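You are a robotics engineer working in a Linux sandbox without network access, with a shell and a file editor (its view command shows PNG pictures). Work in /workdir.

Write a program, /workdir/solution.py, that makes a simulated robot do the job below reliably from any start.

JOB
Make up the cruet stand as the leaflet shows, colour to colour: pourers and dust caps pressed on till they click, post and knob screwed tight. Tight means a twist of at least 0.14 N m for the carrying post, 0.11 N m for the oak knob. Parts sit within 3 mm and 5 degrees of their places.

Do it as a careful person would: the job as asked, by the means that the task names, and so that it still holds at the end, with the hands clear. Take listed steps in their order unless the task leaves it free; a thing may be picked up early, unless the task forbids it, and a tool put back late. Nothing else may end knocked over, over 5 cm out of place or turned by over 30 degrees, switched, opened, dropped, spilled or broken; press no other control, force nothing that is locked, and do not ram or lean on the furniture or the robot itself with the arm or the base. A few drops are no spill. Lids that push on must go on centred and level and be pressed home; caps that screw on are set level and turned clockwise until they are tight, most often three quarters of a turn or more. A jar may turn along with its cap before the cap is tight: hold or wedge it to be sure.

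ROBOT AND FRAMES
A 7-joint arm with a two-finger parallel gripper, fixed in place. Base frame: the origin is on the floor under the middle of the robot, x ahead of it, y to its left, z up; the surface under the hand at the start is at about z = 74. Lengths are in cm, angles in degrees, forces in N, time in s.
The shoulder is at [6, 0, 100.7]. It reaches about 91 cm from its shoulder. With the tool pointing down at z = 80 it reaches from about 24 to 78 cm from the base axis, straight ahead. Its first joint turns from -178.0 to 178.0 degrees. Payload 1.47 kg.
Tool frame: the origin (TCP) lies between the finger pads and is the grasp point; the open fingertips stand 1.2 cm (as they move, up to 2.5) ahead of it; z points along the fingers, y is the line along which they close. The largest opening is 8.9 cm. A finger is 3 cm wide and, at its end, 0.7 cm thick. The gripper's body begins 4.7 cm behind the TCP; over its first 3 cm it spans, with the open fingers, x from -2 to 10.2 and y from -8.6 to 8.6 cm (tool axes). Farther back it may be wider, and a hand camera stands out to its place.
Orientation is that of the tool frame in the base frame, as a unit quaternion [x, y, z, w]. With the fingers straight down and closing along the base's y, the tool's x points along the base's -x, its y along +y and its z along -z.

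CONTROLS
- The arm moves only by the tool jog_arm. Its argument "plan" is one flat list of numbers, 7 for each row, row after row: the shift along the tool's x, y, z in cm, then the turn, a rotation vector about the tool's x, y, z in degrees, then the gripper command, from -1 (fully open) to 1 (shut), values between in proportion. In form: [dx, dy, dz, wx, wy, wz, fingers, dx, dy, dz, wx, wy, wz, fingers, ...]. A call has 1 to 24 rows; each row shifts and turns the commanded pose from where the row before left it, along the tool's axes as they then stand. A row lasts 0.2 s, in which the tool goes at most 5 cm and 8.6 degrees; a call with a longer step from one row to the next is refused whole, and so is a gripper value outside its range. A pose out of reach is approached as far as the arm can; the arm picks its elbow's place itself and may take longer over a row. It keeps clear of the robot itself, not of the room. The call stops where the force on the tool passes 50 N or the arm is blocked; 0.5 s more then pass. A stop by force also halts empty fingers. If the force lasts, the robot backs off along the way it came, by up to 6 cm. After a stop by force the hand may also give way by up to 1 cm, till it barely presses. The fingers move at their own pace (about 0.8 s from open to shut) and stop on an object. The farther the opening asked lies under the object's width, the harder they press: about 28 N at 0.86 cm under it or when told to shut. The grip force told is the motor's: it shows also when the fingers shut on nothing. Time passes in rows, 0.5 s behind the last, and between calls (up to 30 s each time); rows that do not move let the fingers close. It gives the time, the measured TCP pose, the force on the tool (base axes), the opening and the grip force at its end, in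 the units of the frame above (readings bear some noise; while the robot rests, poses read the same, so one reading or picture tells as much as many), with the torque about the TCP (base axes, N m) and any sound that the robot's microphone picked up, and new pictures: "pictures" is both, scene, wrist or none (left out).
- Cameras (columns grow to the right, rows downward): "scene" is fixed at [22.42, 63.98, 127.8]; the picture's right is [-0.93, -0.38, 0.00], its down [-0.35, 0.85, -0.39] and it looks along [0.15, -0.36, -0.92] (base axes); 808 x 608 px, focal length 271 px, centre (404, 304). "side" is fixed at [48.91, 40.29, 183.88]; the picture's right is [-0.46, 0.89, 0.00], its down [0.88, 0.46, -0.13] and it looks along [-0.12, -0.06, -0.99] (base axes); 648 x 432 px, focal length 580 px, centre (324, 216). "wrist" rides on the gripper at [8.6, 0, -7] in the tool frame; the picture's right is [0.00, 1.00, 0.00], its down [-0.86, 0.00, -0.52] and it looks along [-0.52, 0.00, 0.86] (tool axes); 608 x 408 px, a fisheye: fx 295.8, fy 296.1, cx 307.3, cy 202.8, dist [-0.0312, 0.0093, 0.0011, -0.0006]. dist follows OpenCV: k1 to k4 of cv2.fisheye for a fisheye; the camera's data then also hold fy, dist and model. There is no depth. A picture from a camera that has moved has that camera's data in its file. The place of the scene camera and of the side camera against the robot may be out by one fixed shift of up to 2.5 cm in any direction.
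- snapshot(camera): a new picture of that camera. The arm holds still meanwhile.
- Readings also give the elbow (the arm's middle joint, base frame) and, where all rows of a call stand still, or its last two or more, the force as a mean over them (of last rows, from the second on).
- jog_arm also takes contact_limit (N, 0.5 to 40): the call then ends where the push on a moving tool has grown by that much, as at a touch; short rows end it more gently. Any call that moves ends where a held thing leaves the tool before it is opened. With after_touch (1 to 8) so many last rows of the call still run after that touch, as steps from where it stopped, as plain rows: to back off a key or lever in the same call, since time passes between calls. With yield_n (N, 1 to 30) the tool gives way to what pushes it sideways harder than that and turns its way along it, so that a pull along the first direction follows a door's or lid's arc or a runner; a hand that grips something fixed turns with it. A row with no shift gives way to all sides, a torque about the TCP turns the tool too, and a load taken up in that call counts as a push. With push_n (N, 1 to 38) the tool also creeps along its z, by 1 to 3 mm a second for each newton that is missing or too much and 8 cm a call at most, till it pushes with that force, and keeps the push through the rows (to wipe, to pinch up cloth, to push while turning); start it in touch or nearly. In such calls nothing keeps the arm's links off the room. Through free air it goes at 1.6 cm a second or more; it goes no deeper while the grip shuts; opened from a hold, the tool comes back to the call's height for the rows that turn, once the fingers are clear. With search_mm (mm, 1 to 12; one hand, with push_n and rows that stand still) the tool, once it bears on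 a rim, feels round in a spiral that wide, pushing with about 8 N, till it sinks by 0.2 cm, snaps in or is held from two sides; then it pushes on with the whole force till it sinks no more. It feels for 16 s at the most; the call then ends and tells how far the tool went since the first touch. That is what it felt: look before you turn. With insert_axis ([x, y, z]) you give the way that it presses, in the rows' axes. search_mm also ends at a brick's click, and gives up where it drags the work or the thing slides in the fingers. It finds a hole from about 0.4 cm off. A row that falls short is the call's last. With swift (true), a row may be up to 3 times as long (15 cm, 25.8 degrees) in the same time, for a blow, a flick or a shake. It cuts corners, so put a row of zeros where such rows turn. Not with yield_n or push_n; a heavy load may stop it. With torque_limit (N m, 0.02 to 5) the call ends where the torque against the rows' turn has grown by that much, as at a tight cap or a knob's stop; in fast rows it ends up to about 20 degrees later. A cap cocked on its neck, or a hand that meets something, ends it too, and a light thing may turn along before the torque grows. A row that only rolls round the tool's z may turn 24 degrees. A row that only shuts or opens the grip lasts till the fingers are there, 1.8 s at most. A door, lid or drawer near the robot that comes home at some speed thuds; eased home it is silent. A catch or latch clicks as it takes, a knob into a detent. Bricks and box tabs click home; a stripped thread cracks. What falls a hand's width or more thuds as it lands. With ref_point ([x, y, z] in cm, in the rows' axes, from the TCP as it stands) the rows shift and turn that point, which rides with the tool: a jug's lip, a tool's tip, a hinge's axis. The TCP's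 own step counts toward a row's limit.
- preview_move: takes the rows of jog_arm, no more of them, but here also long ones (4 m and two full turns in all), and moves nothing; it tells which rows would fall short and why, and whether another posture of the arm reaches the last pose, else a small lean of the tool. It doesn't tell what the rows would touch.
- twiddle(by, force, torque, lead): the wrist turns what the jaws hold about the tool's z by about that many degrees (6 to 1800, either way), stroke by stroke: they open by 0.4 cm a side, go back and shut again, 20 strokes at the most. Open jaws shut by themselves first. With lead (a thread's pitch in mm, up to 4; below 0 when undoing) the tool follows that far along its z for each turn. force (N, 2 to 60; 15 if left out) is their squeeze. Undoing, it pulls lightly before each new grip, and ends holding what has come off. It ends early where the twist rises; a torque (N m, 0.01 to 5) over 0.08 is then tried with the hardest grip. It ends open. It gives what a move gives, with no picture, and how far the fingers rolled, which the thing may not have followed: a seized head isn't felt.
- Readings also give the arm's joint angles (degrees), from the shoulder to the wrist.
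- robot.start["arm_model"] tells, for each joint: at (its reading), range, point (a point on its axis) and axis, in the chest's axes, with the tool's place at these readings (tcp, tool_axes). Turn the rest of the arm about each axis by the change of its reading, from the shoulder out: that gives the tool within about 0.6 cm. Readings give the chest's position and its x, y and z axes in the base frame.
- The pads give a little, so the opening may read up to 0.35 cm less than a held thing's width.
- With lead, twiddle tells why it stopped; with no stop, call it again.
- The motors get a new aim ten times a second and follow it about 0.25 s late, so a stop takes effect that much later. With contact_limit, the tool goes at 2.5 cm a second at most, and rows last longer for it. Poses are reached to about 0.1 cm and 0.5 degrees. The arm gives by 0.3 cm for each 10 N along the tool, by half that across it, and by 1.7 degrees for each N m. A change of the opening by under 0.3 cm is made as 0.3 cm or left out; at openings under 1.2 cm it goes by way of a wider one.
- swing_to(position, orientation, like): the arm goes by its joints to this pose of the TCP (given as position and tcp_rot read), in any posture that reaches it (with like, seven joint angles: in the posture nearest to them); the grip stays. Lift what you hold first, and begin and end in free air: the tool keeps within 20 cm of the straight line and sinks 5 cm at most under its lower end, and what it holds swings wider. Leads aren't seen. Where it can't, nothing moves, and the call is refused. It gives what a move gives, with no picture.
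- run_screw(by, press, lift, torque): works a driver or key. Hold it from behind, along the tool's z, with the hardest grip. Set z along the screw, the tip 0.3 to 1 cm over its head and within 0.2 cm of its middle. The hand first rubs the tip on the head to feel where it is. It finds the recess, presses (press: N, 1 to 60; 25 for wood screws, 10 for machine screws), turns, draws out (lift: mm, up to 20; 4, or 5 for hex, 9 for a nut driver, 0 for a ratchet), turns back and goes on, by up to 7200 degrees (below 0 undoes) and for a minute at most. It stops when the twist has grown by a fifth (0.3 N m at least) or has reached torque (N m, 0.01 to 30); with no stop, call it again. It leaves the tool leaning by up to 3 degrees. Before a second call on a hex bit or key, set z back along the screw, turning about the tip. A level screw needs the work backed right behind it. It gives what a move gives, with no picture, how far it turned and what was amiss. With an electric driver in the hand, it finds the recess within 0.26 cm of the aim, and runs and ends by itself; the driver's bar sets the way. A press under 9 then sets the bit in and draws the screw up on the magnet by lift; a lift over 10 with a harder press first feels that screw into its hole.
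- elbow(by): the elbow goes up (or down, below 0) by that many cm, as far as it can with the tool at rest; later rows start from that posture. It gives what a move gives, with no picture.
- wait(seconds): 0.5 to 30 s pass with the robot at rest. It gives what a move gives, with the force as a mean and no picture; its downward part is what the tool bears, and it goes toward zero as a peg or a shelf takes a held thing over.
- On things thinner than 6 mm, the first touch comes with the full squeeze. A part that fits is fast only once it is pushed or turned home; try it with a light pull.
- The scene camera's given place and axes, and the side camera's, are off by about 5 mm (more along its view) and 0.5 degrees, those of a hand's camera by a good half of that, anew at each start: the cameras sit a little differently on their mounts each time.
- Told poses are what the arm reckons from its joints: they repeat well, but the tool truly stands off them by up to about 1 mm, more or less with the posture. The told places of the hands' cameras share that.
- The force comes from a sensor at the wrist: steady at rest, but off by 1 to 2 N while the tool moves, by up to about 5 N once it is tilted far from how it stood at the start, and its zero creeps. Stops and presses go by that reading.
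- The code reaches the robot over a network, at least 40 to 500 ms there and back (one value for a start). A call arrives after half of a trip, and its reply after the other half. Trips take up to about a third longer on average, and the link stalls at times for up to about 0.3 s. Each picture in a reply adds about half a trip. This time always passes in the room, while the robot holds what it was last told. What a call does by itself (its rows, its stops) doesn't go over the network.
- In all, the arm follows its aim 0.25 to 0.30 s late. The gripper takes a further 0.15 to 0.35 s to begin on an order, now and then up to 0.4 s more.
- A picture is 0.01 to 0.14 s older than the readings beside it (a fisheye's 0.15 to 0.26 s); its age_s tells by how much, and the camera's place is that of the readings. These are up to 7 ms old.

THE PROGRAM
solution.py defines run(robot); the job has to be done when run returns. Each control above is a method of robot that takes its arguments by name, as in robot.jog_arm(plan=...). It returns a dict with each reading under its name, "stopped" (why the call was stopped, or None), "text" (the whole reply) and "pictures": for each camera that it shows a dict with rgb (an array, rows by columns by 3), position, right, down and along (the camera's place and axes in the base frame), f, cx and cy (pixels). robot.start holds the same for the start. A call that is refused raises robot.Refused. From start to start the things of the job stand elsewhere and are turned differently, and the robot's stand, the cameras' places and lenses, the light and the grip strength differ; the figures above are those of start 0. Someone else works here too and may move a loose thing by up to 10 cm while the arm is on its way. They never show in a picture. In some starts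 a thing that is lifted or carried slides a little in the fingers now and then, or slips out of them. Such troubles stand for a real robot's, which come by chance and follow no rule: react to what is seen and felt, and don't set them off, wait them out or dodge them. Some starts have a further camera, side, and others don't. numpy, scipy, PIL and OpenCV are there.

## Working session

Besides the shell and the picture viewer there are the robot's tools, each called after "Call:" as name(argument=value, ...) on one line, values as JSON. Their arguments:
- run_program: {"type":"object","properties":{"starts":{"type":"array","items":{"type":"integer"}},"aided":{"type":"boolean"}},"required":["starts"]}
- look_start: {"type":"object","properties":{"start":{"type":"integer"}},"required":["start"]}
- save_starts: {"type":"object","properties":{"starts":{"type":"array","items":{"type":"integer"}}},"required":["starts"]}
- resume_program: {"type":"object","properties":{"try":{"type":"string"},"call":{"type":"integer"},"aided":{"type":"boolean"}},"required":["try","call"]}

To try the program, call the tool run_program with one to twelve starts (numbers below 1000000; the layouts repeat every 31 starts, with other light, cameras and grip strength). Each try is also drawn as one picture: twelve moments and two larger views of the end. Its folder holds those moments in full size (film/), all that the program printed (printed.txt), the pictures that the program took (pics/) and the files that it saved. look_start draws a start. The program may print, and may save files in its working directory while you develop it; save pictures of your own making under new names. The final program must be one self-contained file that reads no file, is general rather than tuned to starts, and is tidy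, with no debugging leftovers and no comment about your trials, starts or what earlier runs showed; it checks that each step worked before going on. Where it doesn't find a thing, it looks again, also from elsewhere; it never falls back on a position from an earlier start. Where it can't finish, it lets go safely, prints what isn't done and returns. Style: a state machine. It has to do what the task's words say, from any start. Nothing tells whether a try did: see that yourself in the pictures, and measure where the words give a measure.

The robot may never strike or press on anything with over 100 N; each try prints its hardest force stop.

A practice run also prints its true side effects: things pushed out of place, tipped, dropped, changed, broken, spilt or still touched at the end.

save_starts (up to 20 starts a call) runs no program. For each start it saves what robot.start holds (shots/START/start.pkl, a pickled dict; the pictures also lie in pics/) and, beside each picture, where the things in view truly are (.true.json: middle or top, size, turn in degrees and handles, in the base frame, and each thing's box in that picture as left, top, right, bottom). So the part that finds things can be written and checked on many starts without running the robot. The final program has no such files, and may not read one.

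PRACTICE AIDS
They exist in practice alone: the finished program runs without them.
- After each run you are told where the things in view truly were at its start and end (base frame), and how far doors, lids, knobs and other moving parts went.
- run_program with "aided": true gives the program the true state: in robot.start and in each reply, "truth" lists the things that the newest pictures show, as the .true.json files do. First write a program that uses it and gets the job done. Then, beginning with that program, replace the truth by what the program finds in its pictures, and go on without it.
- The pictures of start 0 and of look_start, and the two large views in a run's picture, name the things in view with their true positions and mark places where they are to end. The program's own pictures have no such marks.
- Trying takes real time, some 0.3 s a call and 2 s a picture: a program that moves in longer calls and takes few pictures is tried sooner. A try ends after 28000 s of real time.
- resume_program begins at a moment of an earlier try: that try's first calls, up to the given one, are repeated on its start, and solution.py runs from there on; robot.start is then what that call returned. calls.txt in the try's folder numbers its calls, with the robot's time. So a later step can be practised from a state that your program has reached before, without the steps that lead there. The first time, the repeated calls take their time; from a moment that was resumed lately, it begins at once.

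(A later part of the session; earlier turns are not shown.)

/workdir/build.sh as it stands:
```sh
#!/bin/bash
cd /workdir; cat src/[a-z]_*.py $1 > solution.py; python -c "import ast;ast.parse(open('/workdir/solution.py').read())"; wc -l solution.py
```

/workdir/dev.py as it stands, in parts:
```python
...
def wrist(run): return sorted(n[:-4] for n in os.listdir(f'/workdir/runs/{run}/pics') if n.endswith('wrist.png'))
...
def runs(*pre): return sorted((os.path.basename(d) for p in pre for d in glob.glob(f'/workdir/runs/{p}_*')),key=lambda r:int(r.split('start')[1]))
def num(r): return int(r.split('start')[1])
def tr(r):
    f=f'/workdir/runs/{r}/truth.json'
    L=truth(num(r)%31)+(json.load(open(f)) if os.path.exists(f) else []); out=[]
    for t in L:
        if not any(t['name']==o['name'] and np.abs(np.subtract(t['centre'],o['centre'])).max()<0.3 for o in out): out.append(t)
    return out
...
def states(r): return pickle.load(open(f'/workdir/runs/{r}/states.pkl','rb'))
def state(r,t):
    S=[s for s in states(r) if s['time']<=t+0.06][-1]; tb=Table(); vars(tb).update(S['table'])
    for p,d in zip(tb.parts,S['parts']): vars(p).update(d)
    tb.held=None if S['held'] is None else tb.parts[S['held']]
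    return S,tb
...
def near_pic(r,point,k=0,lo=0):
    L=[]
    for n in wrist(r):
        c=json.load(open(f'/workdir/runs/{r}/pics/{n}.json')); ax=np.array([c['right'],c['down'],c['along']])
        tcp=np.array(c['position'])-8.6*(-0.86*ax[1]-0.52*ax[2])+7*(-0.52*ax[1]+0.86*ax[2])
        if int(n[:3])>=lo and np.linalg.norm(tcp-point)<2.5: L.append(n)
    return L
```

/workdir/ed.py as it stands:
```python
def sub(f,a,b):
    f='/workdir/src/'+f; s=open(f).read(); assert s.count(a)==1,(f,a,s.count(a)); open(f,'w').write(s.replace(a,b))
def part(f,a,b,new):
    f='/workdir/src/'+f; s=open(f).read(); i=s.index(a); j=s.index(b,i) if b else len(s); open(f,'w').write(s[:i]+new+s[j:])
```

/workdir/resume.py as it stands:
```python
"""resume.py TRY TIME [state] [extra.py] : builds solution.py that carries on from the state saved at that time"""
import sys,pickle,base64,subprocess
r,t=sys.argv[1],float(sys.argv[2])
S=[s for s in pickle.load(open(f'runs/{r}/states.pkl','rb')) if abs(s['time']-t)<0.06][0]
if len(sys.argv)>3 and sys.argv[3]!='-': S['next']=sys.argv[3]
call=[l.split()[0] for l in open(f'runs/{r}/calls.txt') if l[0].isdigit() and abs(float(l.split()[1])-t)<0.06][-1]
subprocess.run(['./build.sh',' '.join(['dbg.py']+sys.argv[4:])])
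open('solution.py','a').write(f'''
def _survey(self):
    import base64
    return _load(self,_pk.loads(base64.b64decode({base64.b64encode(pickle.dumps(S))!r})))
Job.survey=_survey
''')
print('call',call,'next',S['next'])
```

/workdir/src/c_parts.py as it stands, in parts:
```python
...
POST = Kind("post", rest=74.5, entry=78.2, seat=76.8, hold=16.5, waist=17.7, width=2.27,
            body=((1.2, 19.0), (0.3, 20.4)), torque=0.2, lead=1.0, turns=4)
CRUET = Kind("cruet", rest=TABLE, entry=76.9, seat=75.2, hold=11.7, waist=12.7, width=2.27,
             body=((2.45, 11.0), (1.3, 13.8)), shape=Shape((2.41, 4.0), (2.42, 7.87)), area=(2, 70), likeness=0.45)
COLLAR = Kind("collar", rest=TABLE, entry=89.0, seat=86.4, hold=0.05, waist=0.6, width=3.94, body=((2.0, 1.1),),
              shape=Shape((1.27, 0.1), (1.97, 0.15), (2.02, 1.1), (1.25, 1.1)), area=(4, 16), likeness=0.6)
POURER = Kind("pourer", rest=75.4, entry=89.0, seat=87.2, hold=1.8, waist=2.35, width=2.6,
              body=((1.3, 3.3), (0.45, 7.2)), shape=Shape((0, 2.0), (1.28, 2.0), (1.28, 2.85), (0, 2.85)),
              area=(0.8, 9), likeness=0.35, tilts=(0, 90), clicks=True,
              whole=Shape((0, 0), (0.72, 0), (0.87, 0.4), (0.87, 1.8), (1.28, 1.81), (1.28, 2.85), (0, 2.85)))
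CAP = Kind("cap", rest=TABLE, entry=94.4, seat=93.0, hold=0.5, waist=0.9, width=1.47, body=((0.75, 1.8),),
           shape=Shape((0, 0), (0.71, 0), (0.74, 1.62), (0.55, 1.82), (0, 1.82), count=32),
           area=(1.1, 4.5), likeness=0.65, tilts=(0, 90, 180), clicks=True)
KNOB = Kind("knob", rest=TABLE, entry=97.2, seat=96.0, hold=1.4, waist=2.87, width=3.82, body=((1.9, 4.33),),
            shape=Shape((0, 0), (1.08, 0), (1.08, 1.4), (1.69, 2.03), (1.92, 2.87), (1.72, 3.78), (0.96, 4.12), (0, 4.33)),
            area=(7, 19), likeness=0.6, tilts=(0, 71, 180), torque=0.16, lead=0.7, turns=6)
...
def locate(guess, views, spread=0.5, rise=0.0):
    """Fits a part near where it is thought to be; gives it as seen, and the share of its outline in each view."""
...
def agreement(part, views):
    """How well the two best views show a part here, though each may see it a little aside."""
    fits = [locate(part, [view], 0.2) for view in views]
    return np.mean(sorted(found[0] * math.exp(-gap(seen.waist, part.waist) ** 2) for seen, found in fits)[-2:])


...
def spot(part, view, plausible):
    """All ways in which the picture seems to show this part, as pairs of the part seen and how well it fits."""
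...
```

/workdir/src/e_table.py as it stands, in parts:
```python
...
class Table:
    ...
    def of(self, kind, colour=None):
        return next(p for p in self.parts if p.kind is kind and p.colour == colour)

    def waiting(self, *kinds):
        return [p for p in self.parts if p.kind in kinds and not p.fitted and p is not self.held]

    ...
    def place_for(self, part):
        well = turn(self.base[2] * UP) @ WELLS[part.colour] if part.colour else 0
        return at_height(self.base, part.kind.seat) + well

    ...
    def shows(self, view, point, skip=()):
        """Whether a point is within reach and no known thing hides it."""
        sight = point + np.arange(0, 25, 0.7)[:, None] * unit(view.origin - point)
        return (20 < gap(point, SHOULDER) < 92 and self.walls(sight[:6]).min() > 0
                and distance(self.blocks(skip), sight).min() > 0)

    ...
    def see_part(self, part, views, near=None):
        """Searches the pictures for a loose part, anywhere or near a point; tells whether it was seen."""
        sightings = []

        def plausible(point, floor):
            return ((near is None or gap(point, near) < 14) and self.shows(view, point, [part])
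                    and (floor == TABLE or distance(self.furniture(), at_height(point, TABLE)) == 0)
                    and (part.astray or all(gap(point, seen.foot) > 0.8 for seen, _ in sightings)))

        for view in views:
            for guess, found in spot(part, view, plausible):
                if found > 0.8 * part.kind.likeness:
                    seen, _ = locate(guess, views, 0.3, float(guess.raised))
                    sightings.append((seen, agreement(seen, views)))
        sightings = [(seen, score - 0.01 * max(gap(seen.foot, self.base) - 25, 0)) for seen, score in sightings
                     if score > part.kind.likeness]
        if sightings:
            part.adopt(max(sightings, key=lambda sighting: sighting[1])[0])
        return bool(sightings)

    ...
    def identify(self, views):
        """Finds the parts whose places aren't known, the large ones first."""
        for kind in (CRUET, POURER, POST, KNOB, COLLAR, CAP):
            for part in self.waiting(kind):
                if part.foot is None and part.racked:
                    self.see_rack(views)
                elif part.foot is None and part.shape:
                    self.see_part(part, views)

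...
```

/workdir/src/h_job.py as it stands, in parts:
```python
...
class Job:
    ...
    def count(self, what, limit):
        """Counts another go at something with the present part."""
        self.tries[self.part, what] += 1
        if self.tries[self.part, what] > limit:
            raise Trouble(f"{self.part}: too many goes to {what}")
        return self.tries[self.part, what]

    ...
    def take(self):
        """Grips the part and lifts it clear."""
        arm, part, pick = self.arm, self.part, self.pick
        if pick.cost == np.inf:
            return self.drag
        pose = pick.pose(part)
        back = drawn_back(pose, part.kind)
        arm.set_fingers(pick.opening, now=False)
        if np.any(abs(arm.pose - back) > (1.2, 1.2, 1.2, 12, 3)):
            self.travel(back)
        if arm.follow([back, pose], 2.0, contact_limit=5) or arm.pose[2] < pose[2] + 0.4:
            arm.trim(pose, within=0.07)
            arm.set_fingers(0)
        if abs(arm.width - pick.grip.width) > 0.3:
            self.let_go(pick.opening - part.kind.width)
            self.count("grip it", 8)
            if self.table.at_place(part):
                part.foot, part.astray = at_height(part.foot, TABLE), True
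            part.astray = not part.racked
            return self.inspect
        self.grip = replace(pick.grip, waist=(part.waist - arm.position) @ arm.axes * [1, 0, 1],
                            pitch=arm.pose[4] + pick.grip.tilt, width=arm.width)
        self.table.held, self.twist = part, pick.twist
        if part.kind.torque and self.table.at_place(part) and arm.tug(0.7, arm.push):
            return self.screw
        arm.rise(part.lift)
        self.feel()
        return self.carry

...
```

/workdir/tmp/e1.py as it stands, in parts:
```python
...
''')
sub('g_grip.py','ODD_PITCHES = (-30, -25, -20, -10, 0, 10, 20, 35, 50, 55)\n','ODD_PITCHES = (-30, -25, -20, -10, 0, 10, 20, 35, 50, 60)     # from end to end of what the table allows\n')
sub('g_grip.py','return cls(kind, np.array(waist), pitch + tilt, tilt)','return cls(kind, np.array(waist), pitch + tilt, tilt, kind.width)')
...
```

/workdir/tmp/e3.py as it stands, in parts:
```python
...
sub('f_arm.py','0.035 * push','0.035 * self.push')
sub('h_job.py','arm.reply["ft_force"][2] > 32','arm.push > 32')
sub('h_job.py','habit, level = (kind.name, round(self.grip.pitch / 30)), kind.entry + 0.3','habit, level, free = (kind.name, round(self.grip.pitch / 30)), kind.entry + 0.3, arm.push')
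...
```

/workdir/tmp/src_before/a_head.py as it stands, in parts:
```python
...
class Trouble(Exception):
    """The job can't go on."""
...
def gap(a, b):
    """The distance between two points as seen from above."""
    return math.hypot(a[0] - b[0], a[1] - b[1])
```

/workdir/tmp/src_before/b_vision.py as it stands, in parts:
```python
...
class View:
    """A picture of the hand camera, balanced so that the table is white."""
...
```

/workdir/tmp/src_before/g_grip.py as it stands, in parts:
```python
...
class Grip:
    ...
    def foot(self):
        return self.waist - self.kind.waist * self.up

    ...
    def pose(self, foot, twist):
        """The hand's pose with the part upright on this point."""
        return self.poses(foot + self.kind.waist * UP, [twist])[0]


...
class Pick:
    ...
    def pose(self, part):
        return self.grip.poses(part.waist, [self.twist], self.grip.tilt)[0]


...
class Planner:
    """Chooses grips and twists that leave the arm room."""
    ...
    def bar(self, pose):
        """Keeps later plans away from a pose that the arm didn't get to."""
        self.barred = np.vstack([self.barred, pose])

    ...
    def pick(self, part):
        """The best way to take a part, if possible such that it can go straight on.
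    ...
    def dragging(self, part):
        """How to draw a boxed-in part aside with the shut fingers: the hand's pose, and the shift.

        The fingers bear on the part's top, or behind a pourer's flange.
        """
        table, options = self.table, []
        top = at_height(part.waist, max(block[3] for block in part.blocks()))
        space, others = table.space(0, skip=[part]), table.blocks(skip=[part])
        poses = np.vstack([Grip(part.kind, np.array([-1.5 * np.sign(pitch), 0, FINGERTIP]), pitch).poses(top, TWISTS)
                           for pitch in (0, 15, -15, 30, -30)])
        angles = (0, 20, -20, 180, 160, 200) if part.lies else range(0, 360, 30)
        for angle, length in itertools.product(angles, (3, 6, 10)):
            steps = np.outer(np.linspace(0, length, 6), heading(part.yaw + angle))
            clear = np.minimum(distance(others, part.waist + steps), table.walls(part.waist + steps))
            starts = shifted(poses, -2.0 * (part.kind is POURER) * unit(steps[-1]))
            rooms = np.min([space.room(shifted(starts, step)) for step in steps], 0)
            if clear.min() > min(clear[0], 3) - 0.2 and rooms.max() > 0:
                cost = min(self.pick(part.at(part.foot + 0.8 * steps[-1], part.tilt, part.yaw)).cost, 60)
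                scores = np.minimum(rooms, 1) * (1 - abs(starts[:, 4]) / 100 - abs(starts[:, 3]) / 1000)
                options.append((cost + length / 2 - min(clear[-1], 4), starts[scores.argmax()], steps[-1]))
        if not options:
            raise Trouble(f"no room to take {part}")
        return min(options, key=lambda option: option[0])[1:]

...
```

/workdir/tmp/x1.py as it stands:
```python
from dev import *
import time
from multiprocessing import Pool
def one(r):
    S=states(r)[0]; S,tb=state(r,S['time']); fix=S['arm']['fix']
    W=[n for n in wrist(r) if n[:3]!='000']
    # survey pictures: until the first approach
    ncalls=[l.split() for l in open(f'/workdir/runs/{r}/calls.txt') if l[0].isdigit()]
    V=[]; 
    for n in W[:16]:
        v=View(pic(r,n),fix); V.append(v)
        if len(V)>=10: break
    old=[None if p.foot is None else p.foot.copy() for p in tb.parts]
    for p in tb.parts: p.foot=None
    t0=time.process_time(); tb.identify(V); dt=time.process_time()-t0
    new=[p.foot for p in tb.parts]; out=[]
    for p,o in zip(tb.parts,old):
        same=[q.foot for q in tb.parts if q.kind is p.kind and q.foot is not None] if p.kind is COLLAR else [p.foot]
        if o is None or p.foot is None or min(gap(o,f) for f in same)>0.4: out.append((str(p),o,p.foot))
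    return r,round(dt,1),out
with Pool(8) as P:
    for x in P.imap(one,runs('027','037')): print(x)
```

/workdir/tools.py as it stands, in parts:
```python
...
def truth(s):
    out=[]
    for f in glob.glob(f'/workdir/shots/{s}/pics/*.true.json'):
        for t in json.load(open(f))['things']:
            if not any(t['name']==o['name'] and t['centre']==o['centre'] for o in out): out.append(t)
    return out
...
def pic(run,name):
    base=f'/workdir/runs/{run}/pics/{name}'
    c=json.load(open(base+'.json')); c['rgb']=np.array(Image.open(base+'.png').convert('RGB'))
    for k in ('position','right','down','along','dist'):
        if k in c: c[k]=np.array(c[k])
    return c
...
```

```bash
cd /workdir && cat > tmp/x2.py <<'E'
from dev import *
r='038_start66'
S=states(r)[0]; S,tb=state(r,S['time']); fix=S['arm']['fix']
W=[n for n in wrist(r) if n[:3]!='000'][:10]
V=[View(pic(r,n),fix) for n in W]
for t in tr(r):
    if 'knob' in t['name'] or 'collar' in t['name']: print(t['name'],t['centre'])
for p in tb.parts:
    if p.kind in (KNOB,COLLAR): print(p,p.foot); p.foot=None
for part in (tb.of(KNOB),tb.of(COLLAR,'blue')):
    print(part); L=[]
    for i,view in enumerate(V):
        for guess,found in spot(part,view,lambda point,_: tb.shows(view,point,[part])):
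            if found>0.8*part.kind.likeness:
                seen,f=locate(guess,V,0.3,0)
                print(' ',i,guess.foot.round(1),round(found,2),seen.foot.round(2),f.round(2),round(agreement(seen,V),2))
E
./p tmp/x2.py
```

```text
cork drip collar [36.9, 23.2, 74.5]
cork drip collar [43.7, 9.1, 74.5]
cork drip collar [53.4, 6.8, 74.5]
cork drip collar [58.3, 23.1, 74.5]
collar (blue) [58.3153278  23.24772271 74.        ]
collar (red) [43.72616065  9.22981785 74.        ]
collar (yellow) [53.44509383  6.91201647 74.        ]
collar (green) None
knob [36.77068885 24.12694501 74.        ]
knob
  0 [20.8 68.1 74. ] 0.59 [20.78 68.19 74.  ] [0.58 0.94 0.   0.13 0.04 0.45 0.   0.   0.6  0.18] 0.82
  0 [57.  24.2 74. ] 0.63 [57.44 23.74 74.  ] [0.42 0.3  0.3  0.34 0.12 0.13 0.12 0.22 0.   0.  ] 0.47
  0 [36.8 24.2 74. ] 0.86 [36.77 24.13 74.  ] [0.82 0.04 0.27 0.22 0.02 0.02 0.21 0.2  0.2  0.  ] 0.78
  0 [52.5  8.7 74. ] 0.51 [52.47  8.6  74.  ] [0.51 0.   0.14 0.28 0.05 0.05 0.06 0.09 0.   0.  ] 0.52
  1 [20.8 68.2 74. ] 0.95 [20.78 68.19 74.  ] [0.58 0.94 0.   0.13 0.04 0.45 0.   0.   0.6  0.18] 0.82
  2 [35.5 24.3 74. ] 0.6 [35.46 24.3  74.  ] [0.08 0.04 0.6  0.06 0.04 0.06 0.04 0.03 0.04 0.  ] 0.35
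  2 [41.9 11.1 74. ] 0.5 [41.8  11.14 74.  ] [0.01 0.   0.48 0.06 0.04 0.01 0.01 0.03 0.03 0.  ] 0.27
  3 [56.9 23.7 74. ] 0.7 [57.35 23.53 74.  ] [0.34 0.34 0.29 0.43 0.18 0.14 0.14 0.21 0.   0.  ] 0.47
  3 [36.7 23.7 74. ] 0.86 [36.76 24.11 74.  ] [0.8  0.06 0.26 0.23 0.03 0.02 0.21 0.2  0.19 0.  ] 0.78
  3 [52.3  8.3 74. ] 0.61 [52.29  8.32 74.  ] [0.25 0.   0.15 0.6  0.06 0.07 0.05 0.07 0.   0.  ] 0.53
  3 [43.1 10.4 74. ] 0.72 [43.38 10.02 74.  ] [0.02 0.   0.28 0.41 0.1  0.13 0.28 0.24 0.24 0.  ] 0.44
  4 [57.7 22.4 74. ] 0.87 [57.64 22.54 74.  ] [0.17 0.21 0.25 0.18 0.82 0.18 0.01 0.09 0.   0.  ] 0.7
  4 [53.1  7.1 74. ] 0.91 [53.07  7.56 74.  ] [0.34 0.   0.31 0.23 0.23 0.39 0.23 0.33 0.   0.  ] 0.73
  4 [43.8  9.3 74. ] 0.9 [43.82  9.3  74.  ] [0.07 0.   0.09 0.09 0.88 0.27 0.02 0.04 0.04 0.  ] 0.74
  4 [37.5 22.5 74. ] 0.82 [37.57 22.54 74.  ] [0.04 0.04 0.02 0.08 0.8  0.25 0.   0.   0.04 0.  ] 0.67
  5 [58.1 23.1 74. ] 0.84 [57.92 23.05 74.  ] [0.09 0.11 0.13 0.09 0.17 0.7  0.02 0.02 0.   0.  ] 0.7
  5 [53.4  7.6 74. ] 0.82 [53.15  7.61 74.  ] [0.35 0.   0.35 0.23 0.19 0.54 0.21 0.34 0.   0.  ] 0.73
  5 [44.2  9.7 74. ] 0.86 [44.16  9.86 74.  ] [0.02 0.01 0.22 0.16 0.16 0.77 0.18 0.18 0.19 0.  ] 0.7
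  8 [20.6 68.3 74. ] 0.7 [20.78 68.2  74.  ] [0.58 0.94 0.   0.13 0.04 0.46 0.   0.   0.6  0.18] 0.82
collar (blue)
  0 [58.4 23.2 74. ] 0.94 [58.32 23.25 74.  ] [0.92 0.51 0.69 0.86 0.89 0.83 0.39 0.49 0.   0.  ] 0.93
  0 [36.9 23.3 74. ] 0.91 [36.97 23.29 74.  ] [0.91 0.06 0.93 0.84 0.89 0.77 0.85 0.85 0.85 0.  ] 0.92
  0 [53.5  6.8 74. ] 0.83 [53.45  6.91 74.  ] [0.78 0.   0.47 0.85 0.93 0.87 0.54 0.37 0.   0.  ] 0.91
  1 [58.2 23.4 74. ] 0.54 [58.32 23.25 74.  ] [0.93 0.51 0.69 0.84 0.89 0.83 0.39 0.49 0.   0.  ] 0.93
  2 [58.4 23.3 74. ] 0.67 [58.32 23.25 74.  ] [0.93 0.51 0.7  0.85 0.89 0.84 0.39 0.49 0.   0.  ] 0.93
  2 [37.  23.3 74. ] 0.93 [36.97 23.29 74.  ] [0.91 0.06 0.93 0.84 0.89 0.77 0.85 0.85 0.85 0.  ] 0.92
  2 [43.8  9.1 74. ] 0.83 [43.73  9.23 74.  ] [0.03 0.   0.77 0.86 0.91 0.87 0.57 0.55 0.52 0.  ] 0.91
  3 [58.2 23.3 74. ] 0.93 [58.31 23.25 74.  ] [0.92 0.51 0.69 0.85 0.89 0.82 0.39 0.49 0.   0.  ] 0.93
  3 [36.9 23.3 74. ] 0.89 [36.97 23.29 74.  ] [0.91 0.06 0.93 0.84 0.89 0.76 0.86 0.85 0.85 0.  ] 0.92
  3 [53.4  6.9 74. ] 0.9 [53.44  6.91 74.  ] [0.77 0.   0.47 0.85 0.93 0.87 0.55 0.37 0.   0.  ] 0.91
  3 [43.6  9.2 74. ] 0.91 [43.72  9.23 74.  ] [0.03 0.   0.77 0.86 0.91 0.88 0.57 0.55 0.53 0.  ] 0.91
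  4 [58.3 23.2 74. ] 0.92 [58.31 23.25 74.  ] [0.92 0.51 0.69 0.85 0.89 0.83 0.39 0.49 0.   0.  ] 0.93
  4 [53.4  6.9 74. ] 0.92 [53.45  6.91 74.  ] [0.78 0.   0.47 0.85 0.93 0.87 0.54 0.37 0.   0.  ] 0.91
  4 [43.7  9.2 74. ] 0.92 [43.72  9.23 74.  ] [0.03 0.   0.77 0.86 0.91 0.88 0.57 0.55 0.53 0.  ] 0.91
  4 [37.  23.3 74. ] 0.89 [36.97 23.29 74.  ] [0.91 0.06 0.93 0.84 0.89 0.77 0.85 0.85 0.86 0.  ] 0.92
  4 [-3.2 74.5 74. ] 0.5 [-3.32 74.58 74.  ] [0.36 0.26 0.   0.39 0.45 0.4  0.   0.   0.3  0.27] 0.42
  5 [58.4 23.3 74. ] 0.88 [58.32 23.25 74.  ] [0.93 0.5  0.7  0.85 0.89 0.83 0.4  0.49 0.   0.  ] 0.93
  5 [53.5  6.9 74. ] 0.89 [53.45  6.91 74.  ] [0.78 0.   0.47 0.86 0.92 0.87 0.54 0.37 0.   0.  ] 0.91
  5 [43.8  9.2 74. ] 0.88 [43.73  9.23 74.  ] [0.03 0.   0.77 0.86 0.91 0.87 0.57 0.55 0.52 0.  ] 0.91
  5 [37.1 23.3 74. ] 0.86 [36.97 23.29 74.  ] [0.91 0.06 0.93 0.84 0.89 0.77 0.85 0.85 0.85 0.  ] 0.92
  6 [37.  23.3 74. ] 0.86 [36.97 23.29 74.  ] [0.91 0.06 0.93 0.84 0.88 0.78 0.85 0.85 0.85 0.  ] 0.92
  6 [43.7  9.3 74. ] 0.61 [43.73  9.23 74.  ] [0.03 0.   0.77 0.86 0.91 0.88 0.57 0.55 0.53 0.  ] 0.91
  6 [53.4  7.  74. ] 0.57 [53.44  6.91 74.  ] [0.77 0.   0.47 0.85 0.93 0.87 0.54 0.38 0.   0.  ] 0.91
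  7 [58.3 23.4 74. ] 0.59 [58.32 23.25 74.  ] [0.92 0.51 0.7  0.85 0.89 0.83 0.39 0.49 0.   0.  ] 0.93
  7 [37.  23.3 74. ] 0.85 [36.97 23.29 74.  ] [0.91 0.06 0.93 0.84 0.88 0.78 0.85 0.85 0.85 0.  ] 0.92
  7 [43.8  9.3 74. ] 0.57 [43.73  9.23 74.  ] [0.03 0.   0.77 0.86 0.91 0.88 0.57 0.55 0.52 0.  ] 0.92
  8 [43.8  9.3 74. ] 0.54 [43.73  9.23 74.  ] [0.03 0.   0.77 0.86 0.9  0.87 0.57 0.55 0.53 0.  ] 0.91
  8 [37.  23.3 74. ] 0.86 [36.97 23.29 74.  ] [0.91 0.06 0.93 0.84 0.88 0.78 0.85 0.85 0.85 0.  ] 0.92
```

```bash
cd /workdir && cat > tmp/x3.py <<'E'
from dev import *
from multiprocessing import Pool
def one(r):
    S=states(r)[0]; S,tb=state(r,S['time']); fix=S['arm']['fix']
    W=[n for n in wrist(r) if n[:3]!='000'][:10]
    V=[View(pic(r,n),fix) for n in W]
    C=[np.array(t['centre']) for t in truth(num(r)%31)+tr(r) if 'collar' in t['name'] and t['centre'][2]<76]
    old=tb.of(KNOB).foot
    for p in tb.parts:
        if p.kind in (KNOB,COLLAR,CAP): p.foot=None
    out=[]
    for VV in (V[:6],V):
      for part in (tb.of(KNOB),tb.of(COLLAR,'blue')):
        L=[]
        for i,view in enumerate(VV):
            for guess,found in spot(part,view,lambda point,_: tb.shows(view,point,[part]) and all(gap(point,s.foot)>0.8 for s,_ in L)):
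                if found>0.8*part.kind.likeness:
                    seen,f=locate(guess,VV,0.3,0); L.append((seen,agreement(seen,VV)))
        tag=lambda s: 'C' if min(gap(s.foot,c) for c in C)<3 else 'K' if gap(s.foot,old)<3 or (r=='038_start66' and s.foot[1]>60 and s.foot[0]>15) else 'x'
        d={}
        for s,a in L: d.setdefault(tag(s),[]).append((round(a,2),round(gap(s.foot,tb.base))))
        if part.kind is COLLAR: 
            best={}
            for s,a in L:
                if tag(s)=='C': k=int(np.argmin([gap(s.foot,c) for c in C])); best[k]=max(best.get(k,0),a)
            out.append(f"col: true n{len(best)} min {min(best.values()):.2f} K {max(d.get('K',[(0,0)]))} x {max(d.get('x',[(0,0)]))}")
        else: out.append(f"knob: true {max(d.get('K',[(0,0)]))} C {max(d.get('C',[(0,0)]))} x {max(d.get('x',[(0,0)]))}")
    return r,out
with Pool(8) as P:
    for r,x in P.imap(one,runs('027','037','038')): print(r,' | '.join(x).replace('np.float64',''))
E
time ./p tmp/x3.py
```

```text
027_start31 knob: true ((0.97), 20) C ((0.78), 40) x (0, 0) | col: true n4 min 0.90 K ((0.46), 23) x ((0.44), 23) | knob: true ((0.97), 20) C ((0.78), 35) x (0, 0) | col: true n4 min 0.90 K ((0.42), 23) x ((0.42), 24)
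027_start32 knob: true ((0.97), 34) C ((0.76), 22) x (0, 0) | col: true n4 min 0.92 K ((0.43), 35) x (0, 0) | knob: true ((0.98), 34) C ((0.79), 42) x (0, 0) | col: true n4 min 0.92 K ((0.44), 35) x (0, 0)
027_start33 knob: true ((0.98), 19) C ((0.74), 25) x (0, 0) | col: true n4 min 0.90 K ((0.45), 20) x (0, 0) | knob: true ((0.98), 19) C ((0.73), 25) x (0, 0) | col: true n4 min 0.90 K ((0.45), 20) x (0, 0)
027_start34 knob: true ((0.98), 20) C ((0.75), 17) x (0, 0) | col: true n4 min 0.85 K ((0.47), 19) x (0, 0) | knob: true ((0.98), 20) C ((0.76), 17) x (0, 0) | col: true n4 min 0.86 K ((0.47), 20) x (0, 0)
027_start35 knob: true ((0.77), 31) C ((0.72), 17) x (0, 0) | col: true n4 min 0.92 K ((0.28), 31) x (0, 0) | knob: true ((0.84), 31) C ((0.73), 17) x (0, 0) | col: true n4 min 0.92 K ((0.31), 31) x (0, 0)
027_start36 knob: true ((0.97), 22) C ((0.74), 42) x (0, 0) | col: true n4 min 0.76 K ((0.52), 25) x (0, 0) | knob: true ((0.97), 23) C ((0.75), 21) x (0, 0) | col: true n4 min 0.76 K ((0.5), 25) x (0, 0)
027_start37 knob: true ((0.97), 16) C ((0.8), 30) x (0, 0) | col: true n4 min 0.74 K ((0.5), 18) x (0, 0) | knob: true ((0.97), 16) C ((0.8), 30) x (0, 0) | col: true n4 min 0.75 K ((0.5), 18) x (0, 0)
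027_start38 knob: true ((0.97), 24) C ((0.78), 38) x ((0.38), 37) | col: true n4 min 0.89 K ((0.47), 24) x (0, 0) | knob: true ((0.97), 24) C ((0.77), 37) x ((0.39), 37) | col: true n4 min 0.89 K ((0.46), 25) x (0, 0)
027_start39 knob: true ((0.97), 17) C ((0.77), 36) x (0, 0) | col: true n4 min 0.91 K ((0.46), 17) x (0, 0) | knob: true ((0.97), 17) C ((0.76), 36) x (0, 0) | col: true n4 min 0.91 K ((0.46), 17) x (0, 0)
027_start40 knob: true ((0.95), 30) C ((0.81), 20) x (0, 0) | col: true n4 min 0.89 K ((0.45), 31) x (0, 0) | knob: true ((0.95), 30) C ((0.79), 20) x (0, 0) | col: true n4 min 0.89 K ((0.44), 32) x (0, 0)
027_start41 knob: true ((0.97), 23) C ((0.77), 25) x (0, 0) | col: true n4 min 0.91 K ((0.46), 23) x (0, 0) | knob: true ((0.97), 23) C ((0.77), 25) x (0, 0) | col: true n4 min 0.91 K ((0.46), 23) x (0, 0)
027_start42 knob: true ((0.97), 21) C ((0.76), 31) x ((0.37), 18) | col: true n4 min 0.92 K ((0.46), 22) x (0, 0) | knob: true ((0.97), 21) C ((0.74), 38) x ((0.37), 18) | col: true n4 min 0.92 K ((0.46), 22) x (0, 0)
037_start51 knob: true ((0.98), 16) C ((0.75), 36) x (0, 0) | col: true n4 min 0.89 K ((0.47), 17) x (0, 0) | knob: true ((0.97), 16) C ((0.75), 36) x (0, 0) | col: true n4 min 0.89 K ((0.47), 17) x (0, 0)
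037_start52 knob: true ((0.97), 20) C ((0.75), 37) x ((0.26), 80) | col: true n4 min 0.93 K ((0.47), 21) x (0, 0) | knob: true ((0.97), 20) C ((0.75), 37) x ((0.26), 80) | col: true n4 min 0.92 K ((0.48), 21) x (0, 0)
037_start53 knob: true ((0.98), 16) C ((0.76), 22) x (0, 0) | col: true n4 min 0.86 K ((0.46), 15) x (0, 0) | knob: true ((0.98), 16) C ((0.76), 22) x (0, 0) | col: true n4 min 0.87 K ((0.46), 15) x (0, 0)
037_start54 knob: true ((0.96), 17) C ((0.72), 18) x ((0.37), 45) | col: true n4 min 0.91 K ((0.47), 18) x ((0.42), 46) | knob: true ((0.96), 17) C ((0.72), 18) x ((0.38), 45) | col: true n4 min 0.91 K ((0.47), 18) x ((0.42), 46)
037_start55 knob: true ((0.97), 19) C ((0.79), 21) x ((0.39), 54) | col: true n4 min 0.76 K ((0.49), 21) x ((0.44), 42) | knob: true ((0.97), 19) C ((0.79), 21) x ((0.4), 54) | col: true n4 min 0.76 K ((0.49), 21) x ((0.43), 42)
037_start56 knob: true ((0.98), 32) C ((0.79), 23) x (0, 0) | col: true n4 min 0.90 K ((0.46), 33) x (0, 0) | knob: true ((0.98), 32) C ((0.78), 27) x (0, 0) | col: true n4 min 0.91 K ((0.46), 33) x (0, 0)
037_start57 knob: true ((0.97), 32) C ((0.77), 18) x (0, 0) | col: true n4 min 0.91 K ((0.48), 34) x ((0.5), 36) | knob: true ((0.97), 32) C ((0.77), 18) x (0, 0) | col: true n4 min 0.92 K ((0.48), 34) x ((0.53), 36)
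037_start58 knob: true ((0.96), 29) C ((0.74), 26) x (0, 0) | col: true n4 min 0.89 K ((0.45), 30) x (0, 0) | knob: true ((0.97), 29) C ((0.74), 26) x (0, 0) | col: true n4 min 0.88 K ((0.45), 30) x (0, 0)
037_start59 knob: true ((0.97), 17) C ((0.73), 43) x (0, 0) | col: true n4 min 0.86 K ((0.41), 17) x (0, 0) | knob: true ((0.97), 17) C ((0.72), 43) x (0, 0) | col: true n4 min 0.85 K ((0.4), 18) x (0, 0)
037_start60 knob: true ((0.97), 21) C ((0.78), 38) x (0, 0) | col: true n4 min 0.80 K ((0.48), 24) x (0, 0) | knob: true ((0.97), 21) C ((0.76), 17) x (0, 0) | col: true n4 min 0.79 K ((0.46), 24) x ((0.46), 24)
037_start61 knob: true ((0.97), 16) C ((0.8), 38) x (0, 0) | col: true n4 min 0.92 K ((0.42), 16) x (0, 0) | knob: true ((0.97), 16) C ((0.8), 38) x (0, 0) | col: true n4 min 0.92 K ((0.42), 16) x ((0.24), 76)
037_start62 knob: true ((0.97), 20) C ((0.77), 35) x (0, 0) | col: true n4 min 0.91 K ((0.47), 23) x ((0.47), 23) | knob: true ((0.97), 20) C ((0.78), 35) x (0, 0) | col: true n4 min 0.90 K ((0.45), 23) x ((0.44), 23)
038_start63 knob: true ((0.97), 34) C ((0.79), 49) x (0, 0) | col: true n4 min 0.92 K ((0.34), 36) x (0, 0) | knob: true ((0.97), 34) C ((0.8), 49) x (0, 0) | col: true n4 min 0.92 K ((0.44), 36) x (0, 0)
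038_start64 knob: true ((0.98), 19) C ((0.73), 25) x (0, 0) | col: true n4 min 0.87 K ((0.45), 20) x (0, 0) | knob: true ((0.98), 19) C ((0.73), 25) x (0, 0) | col: true n4 min 0.87 K ((0.44), 20) x (0, 0)
038_start65 knob: true ((0.99), 20) C ((0.73), 16) x (0, 0) | col: true n4 min 0.87 K ((0.46), 22) x ((0.43), 50) | knob: true ((0.99), 20) C ((0.73), 38) x (0, 0) | col: true n4 min 0.88 K ((0.46), 20) x ((0.43), 50)
038_start66 knob: true ((0.77), 31) C ((0.77), 17) x (0, 0) | col: true n4 min 0.91 K (0, 0) x ((0.43), 51) | knob: true ((0.82), 31) C ((0.78), 17) x (0, 0) | col: true n4 min 0.91 K (0, 0) x ((0.42), 51)
038_start67 knob: true ((0.97), 22) C ((0.74), 42) x (0, 0) | col: true n4 min 0.80 K ((0.52), 25) x (0, 0) | knob: true ((0.97), 22) C ((0.75), 42) x (0, 0) | col: true n4 min 0.80 K ((0.51), 25) x ((0.5), 26)
038_start68 knob: true ((0.97), 16) C ((0.79), 30) x (0, 0) | col: true n4 min 0.78 K ((0.5), 18) x (0, 0) | knob: true ((0.97), 16) C ((0.79), 30) x (0, 0) | col: true n4 min 0.78 K ((0.49), 18) x (0, 0)
038_start69 knob: true ((0.97), 24) C ((0.74), 38) x ((0.34), 38) | col: true n4 min 0.85 K ((0.45), 24) x (0, 0) | knob: true ((0.97), 24) C ((0.72), 37) x ((0.37), 38) | col: true n4 min 0.85 K ((0.45), 24) x (0, 0)
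038_start70 knob: true ((0.97), 17) C ((0.82), 16) x (0, 0) | col: true n4 min 0.91 K ((0.46), 17) x (0, 0) | knob: true ((0.97), 17) C ((0.83), 16) x (0, 0) | col: true n4 min 0.91 K ((0.46), 17) x (0, 0)
real	0m44.096s
user	1m26.346s
sys	0m0.725s
```

```bash
cd /workdir && ./p - <<'E'
from ed import *
sub('e_table.py','''        sightings = []

        def plausible(point, floor):
            return ((near is None or gap(point, near) < 14) and self.shows(view, point, [part])
''','''        sightings = []
        # From afar, a collar has nearly the outline of the knob.
        doubles = [p.foot for p in self.waiting(COLLAR) if p.foot is not None and part.kind is KNOB]

        def plausible(point, floor):
            return ((near is None or gap(point, near) < 14) and self.shows(view, point, [part])
                    and all(gap(point, foot) > 3 for foot in doubles)
''')
sub('e_table.py','for kind in (CRUET, POURER, POST, KNOB, COLLAR, CAP):','for kind in (CRUET, POURER, POST, COLLAR, KNOB, CAP):')
E
sed -i "s/runs('027','037')/runs('027','037','038')/" tmp/x1.py; ./p tmp/x1.py; awk '{t=substr($1,2)+0; if (t>430 && t<540) print}' runs/038_start68/log.txt | cut -c1-260
```

```text
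('027_start31', 3.5, [])
('027_start32', 3.7, [])
('027_start33', 3.9, [])
('027_start34', 3.5, [])
('027_start35', 3.3, [])
('027_start36', 3.7, [])
('027_start37', 4.0, [])
('027_start38', 3.5, [])
('027_start39', 4.3, [])
('027_start40', 3.6, [])
('027_start41', 4.2, [])
('027_start42', 3.4, [])
('037_start51', 4.1, [])
('037_start52', 3.9, [])
('037_start53', 4.0, [])
('037_start54', 4.1, [])
('037_start55', 4.7, [])
('037_start56', 3.9, [])
('037_start57', 4.0, [])
('037_start58', 3.6, [])
('037_start59', 3.6, [])
('037_start60', 3.8, [('cruet (green)', None, None)])
('037_start61', 3.6, [])
('037_start62', 3.5, [])
('038_start63', 3.6, [])
('038_start64', 3.9, [])
('038_start65', 3.7, [])
('038_start66', 3.4, [('collar (green)', None, array([53.44509383,  6.91201647, 74.        ])), ('knob', array([36.77068885, 24.12694501, 74.        ]), array([20.78070923, 68.19059267, 74.        ]))])
('038_start67', 4.2, [])
('038_start68', 3.5, [])
('038_start69', 3.3, [])
('038_start70', 3.8, [])
t432.3 check>choose pourer (green) q3 27 n4 cpu0 err [-0.12 -0.12  0.  ] tilt 0
t435.3 approach>take pourer (red) q3 18 n1 cpu0 pitch 0.0 twist -10 cost 4.3 foot [25.9  57.43 75.4 ] err [-0.1  -0.13  0.  ] tilt 0
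t443.4 take>carry pourer (red) q3 18 n4 cpu0 w 2.55 g 23.8 F [0.2, 0.0, 0.5] foot [25.93 57.34 78.7 ] err [ 0.07 -0.17 -0.  ] tilt 1
t450.6 carry pourer (red) EXC !! Slipped() [  2.83  52.62  98.34 -10.04   0.52] [-0.1, -0.2, 0.6] 0.0 <thud !! F0.7 z95.32>
t455.4 slipped>inspect pourer (red) q3 32 n7 cpu0 foot [ 2.87 52.62 74.  ] err [ 0.23 -0.02  2.8 ] tilt 0 !!
t469.4 inspect>take pourer (red) q3 25 n4 cpu1 foot [ 3.09 52.73 76.95] err [ 0.01 -0.13 -0.15] tilt 0
t479.2 take>inspect pourer (red) q3 24 n4 cpu0  <touch z82.85>
t497.4 inspect>take pourer (red) q3 30 n5 cpu1 foot [ 3.09 52.73 76.8 ] err [ 0.01 -0.13 -0.  ] tilt 0
t507.1 take>inspect pourer (red) q3 32 n4 cpu0  <touch z82.84>
t524.9 inspect>take pourer (red) q3 35 n5 cpu1 foot [ 3.12 52.7  76.76] err [-0.02 -0.1   0.04] tilt 0
t534.6 take>inspect pourer (red) q3 37 n4 cpu0  <touch z82.82>
```

```bash
cd /workdir && ./p - <<'E'
from dev import *
r='038_start68'
S,tb=state(r,497.4)
print(tb.base, S['pick'])
for p in tb.parts: print(p,p.foot,p.fitted)
print(tb.place_for(tb.of(POURER,'red')))
pl=Planner(tb); pk=pl.pick(tb.of(POURER,'red')); print(pk.cost,pk.twist,pk.opening,pk.grip.pitch,pk.pose(tb.of(POURER,'red')))
W=wrist(r); print(len(W))
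print([l for l in open(f'runs/{r}/calls.txt') if l[0].isdigit() and 478<float(l.split()[1])<510])
print(near_pic(r,np.array([3.1,52.7,90])))
E
ls runs/038_start68 runs/038_start68/film
```

```text
[  4.05302457  44.71771714 -80.61876968] {'cost': np.float64(5.737107387035765), 'twist': np.float64(90.0), 'opening': 3.4000000000000004, 'grip': {'waist': array([0.  , 0.  , 1.95]), 'pitch': 0, 'tilt': 0, 'width': 2.6, 'sure': True, 'kind': 'pourer'}}
post [ 3.88 44.67 76.8 ] True
cruet (blue) [ 0.00534448 39.47264516 75.2       ] True
cruet (red) [-1.39050773 48.70343014 75.2       ] True
cruet (yellow) [ 9.2080213  40.79787617 75.2       ] True
cruet (green) [ 7.80220608 50.08962616 75.2       ] True
collar (blue) [ 0.00534448 39.47264516 86.4       ] True
collar (red) [-1.39050773 48.70343014 86.4       ] True
collar (yellow) [ 9.2080213  40.79787617 86.4       ] True
collar (green) [ 7.76123057 50.09132339 86.4       ] True
pourer (blue) [34.91754968 57.12441709 75.4       ] False
pourer (red) [ 3.09491076 52.73004349 76.80362544] False
pourer (yellow) [39.41484759 56.9684958  75.4       ] False
pourer (green) [ 7.80220608 50.08962616 87.2       ] True
cap (blue) [51.20869138 45.03561971 74.        ] False
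cap (red) [22.20026967 34.14279384 74.        ] False
cap (yellow) [ 3.2481683  31.86927713 74.        ] False
cap (green) [50.30949562 32.65987787 74.        ] False
knob [-4.74166821 58.7010187  74.        ] False
[-1.35022878 48.58874455 87.2       ]
5.737107387035765 90.0 3.4000000000000004 0 [ 3.09491076 52.73004349 81.10362544 90.          0.        ]
87
['165 479.2 s jog_arm\n', '166 484.7 s jog_arm\n', '167 487.1 s jog_arm\n', '168 490.4 s jog_arm\n', '169 493.7 s jog_arm\n', '170 497.4 s jog_arm\n', '171 500.6 s jog_arm\n', '172 504.5 s jog_arm\n', '173 505.3 s jog_arm\n', '174 507.1 s jog_arm\n']
['194_wrist', '204_wrist', '214_wrist', '225_wrist', '235_wrist', '245_wrist', '255_wrist', '265_wrist', '274_wrist']
runs/038_start68:
calls.txt
film
film.png
log.txt
pics
printed.txt
solution.py
start.pkl
states.pkl

runs/038_start68/film:
00_0s.png
01_18s.png
02_55s.png
03_133s.png
04_198s.png
05_235s.png
06_294s.png
07_346s.png
08_432s.png
09_513s.png
10_634s.png
11_706s.png
```

View /workdir/runs/038_start68/pics/194_wrist.png

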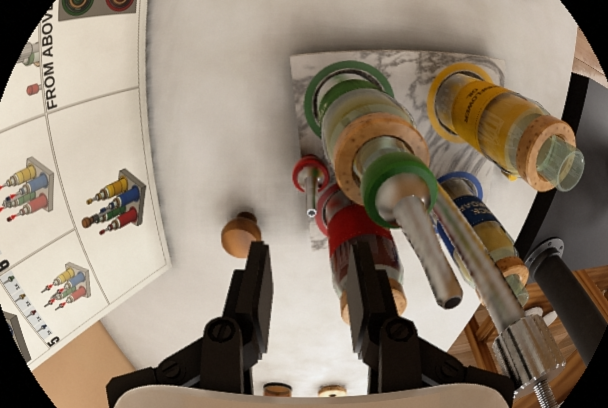

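View /workdir/runs/038_start68/film/09_513s.png

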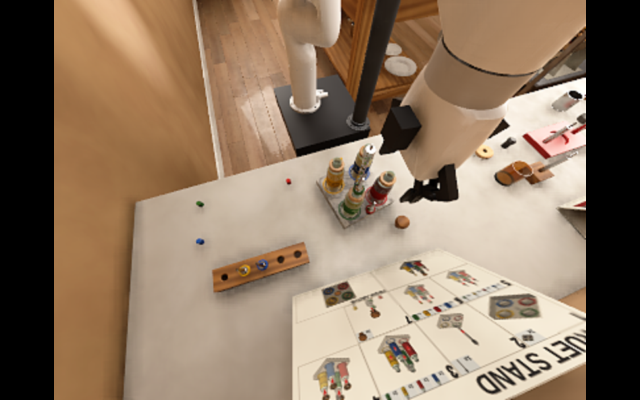

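```bash
cd /workdir && ./p - <<'E'
from ed import *
sub('h_job.py','''            self.count("grip it", 8)
''','''            if self.count("grip it", 8) > 1:
                self.planner.bar(pose)
''')
sub('g_grip.py','''        table, options = self.table, []
        top = at_height''','''        table, options = self.table, []
        if part.racked or part.kind is CRUET:
            raise Trouble(f"no room to take {part}")
        top = at_height''')
E
cat tmp/stop.py; python resume.py 038_start68 469.4 - tmp/stop.py
```

```text
_ch=Job.carry
def _c2(self): raise Trouble('enough')
_c2.__name__='carry'; Job.carry=_c2
1741 solution.py
call 161 next take
```

Call:
resume_program(try="038_start68", call=161, aided=true)

```text
start 68: the program ran to its end; ended at 555 s after 28 calls; force stops 0; side effects: none; picture: runs/039_start68/film.png
truly, at the start (base frame, cm): marble cruet base middle [4.0, 44.7, 76.1], turned -81.0 degrees; olive oil cruet middle [-35.2, 55.5, 80.9], turned -106.0 degrees; cork drip collar middle [26.1, 29.5, 74.5], turned -179.0 degrees; sunflower oil cruet middle [-14.8, 59.6, 80.9], turned -13.0 degrees; cork drip collar middle [33.2, 36.4, 74.5], turned -112.0 degrees; wine vinegar cruet middle [-11.1, 41.8, 80.9], turned 51.0 degrees; cork drip collar middle [52.6, 57.6, 74.5], turned 126.0 degrees; rice vinegar cruet middle [-15.5, 29.2, 80.9], turned 47.0 degrees; cork drip collar middle [42.6, 43.7, 74.5], turned -122.0 degrees; carrying post middle [44.6, 56.6, 84.7], turned -92.0 degrees; green pourer middle [30.3, 57.1, 79.0], turned -2.0 degrees; green dust cap middle [50.0, 32.8, 74.9], turned 84.0 degrees; yellow pourer middle [39.3, 56.8, 79.0], turned -2.0 degrees; yellow dust cap middle [3.3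, 31.8, 74.9], turned -62.0 degrees; red pourer middle [25.8, 57.3, 79.0], turned -2.0 degrees; red dust cap middle [22.2, 34.0, 74.9], turned 92.0 degrees
truly, at the end (base frame, cm): marble cruet base middle [4.0, 44.7, 76.1], turned -81.0 degrees; olive oil cruet middle [7.8, 50.0, 82.1], turned -165.0 degrees; cork drip collar middle [0.0, 39.4, 86.9], turned 174.0 degrees; sunflower oil cruet middle [9.3, 40.7, 82.1], turned -36.0 degrees; cork drip collar middle [-1.3, 48.7, 86.9], turned -66.0 degrees; wine vinegar cruet middle [-1.4, 48.6, 82.1], turned 37.0 degrees; cork drip collar middle [7.7, 50.1, 86.9], turned 171.0 degrees; rice vinegar cruet middle [0.0, 39.4, 82.1], turned -91.0 degrees; cork drip collar middle [9.3, 40.7, 86.9], turned -87.0 degrees; carrying post middle [4.0, 44.7, 87.0], turned -49.0 degrees; green pourer middle [7.8, 50.0, 90.8], turned 58.0 degrees; green dust cap middle [50.0, 32.8, 74.9], turned 84.0 degrees; yellow pourer middle [39.4, 56.8, 79.0], turned -2.0 degrees; yellow dust cap middle [3.3, 31.8, 74.9], turned -62.0 degrees; red pourer middle [37.5, 41.3, 77.6], turned -9.0 degrees; red dust cap middle [22.2, 34.0, 74.9], turned 92.0 degrees
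Stopping: enough
Not done: pourer (blue)
Not done: pourer (red)
Not done: pourer (yellow)
Not done: cap (blue)
Not done: cap (red)
Not done: cap (yellow)
Not done: cap (green)
Not done: knob
```

```bash
cd /workdir && cut -c1-240 runs/039_start68/log.txt; cat tmp/w7.py; cat drops.py | head -30
```

```text
t478.3 take>inspect pourer (red) q3 24 n5 cpu0  <touch z82.84>
t496.6 inspect>take pourer (red) q3 30 n5 cpu1 foot [ 3.08 52.69 76.8 ] err [ 0.02 -0.09 -0.  ] tilt 0
t506.3 take>inspect pourer (red) q3 32 n4 cpu0  <touch z82.85>
t524.5 inspect>take pourer (red) q3 34 n5 cpu1 foot [ 3.12 52.71 76.9 ] err [-0.02 -0.11 -0.1 ] tilt 0
t538.8 take>carry pourer (red) q3 47 n5 cpu0 w 2.55 g 23.6 F [-0.1, -0.2, 0.4] foot [ 3.11 52.66 80.16] err [-0.02 -0.07 -0.06] tilt 0
t554.6 finish>None pourer (red) q3 29 n5 cpu0  <touch z78.63>
from dev import *
import time
K={k.name:k for k in (POST,CRUET,COLLAR,POURER,CAP,KNOB)}
H={}; t0=time.time()
for r in runs('027'):
    for S0 in states(r):
        if S0['next']=='carry' and S0['held'] is not None:
            S,tb=state(r,S0['time']); p=tb.parts[S0['part']]; tb.held=p
            g=Grip(**dict(S0['grip'],kind=p.kind)); pl=Planner(tb)
            start=g.pose(p.foot+p.lift*UP,S0['pick']['twist']); c,tw=pl.fit(p,g,S0['job']['twist'])
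            goal=g.pose(at_height(tb.place_for(p),p.kind.entry+2),tw)
            sp=tb.space(g.width,g.balls)
            w=next(filter(None,(sp.way(start,goal,0.1,m) for m in(2,1,.5))),None)
            if w is None: print('none',r,p); continue
            P=np.vstack([between(a,b,0.5) for a,b in zip([start]+w,w)])
            f=(P[:,:3]+tool_axes(P)@g.foot)[:,2]-TABLE
            H.setdefault(p.kind.name,[]).append((f.mean(),f.max(),len(f)/2))
for k,v in H.items(): v=np.array(v); print(k,len(v),'mean h',v[:,0].mean().round(1),'max h',np.percentile(v[:,1],[25,50,75,100]).round(1),'len',v[:,2].mean().round())
print(time.time()-t0)
from held import *
def drops(r): return pickle.load(open(f'/workdir/runs/{r}/drops.pkl','rb'))
DR=['021_start3','021_start25','021_start29']
def tfind(d,p):
    key={'post':'post','cruet':'cruet','pourer':f'{p.colour} pourer','cap':f'{p.colour} dust','knob':'knob'}[p.kind.name]
    L=[t for t in d['truth'] if key in t['name']]
    return L[0] if L else None
PARTS={str(p):p for p in Table().parts}
```

```bash
cd /workdir && ./build.sh dbg.py && cat sm.py
```

```text
1737 solution.py
"""sm.py PREFIX [pattern] : the unusual lines of the logs"""
import sys,glob,re
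USUAL={'survey>choose','approach>take','take>carry','carry>insert','insert>check','insert>press','insert>screw','press>check','screw>check','check>choose','choose>finish'}
for d in sorted(glob.glob(f'/workdir/runs/{sys.argv[1]}*')):
    L=open(d+'/log.txt').read().splitlines(); g=[float(x) for l in L for x in re.findall(r' g ([\d.]+)',l)]
    print('==',d.split('/')[-1],'grip',g and g[0],open(d+'/printed.txt').read().strip().replace('\n','; ')[:200])
    for l in L:
        w=l.split()
        if len(sys.argv)>2:
            if re.search(sys.argv[2],l): print(l[:330])
        elif '!!' in l or w[1] not in USUAL or l.count('<touch')>1 or (w[1][:6]=='survey' and 'missing []' not in l): print(l[:330])
```

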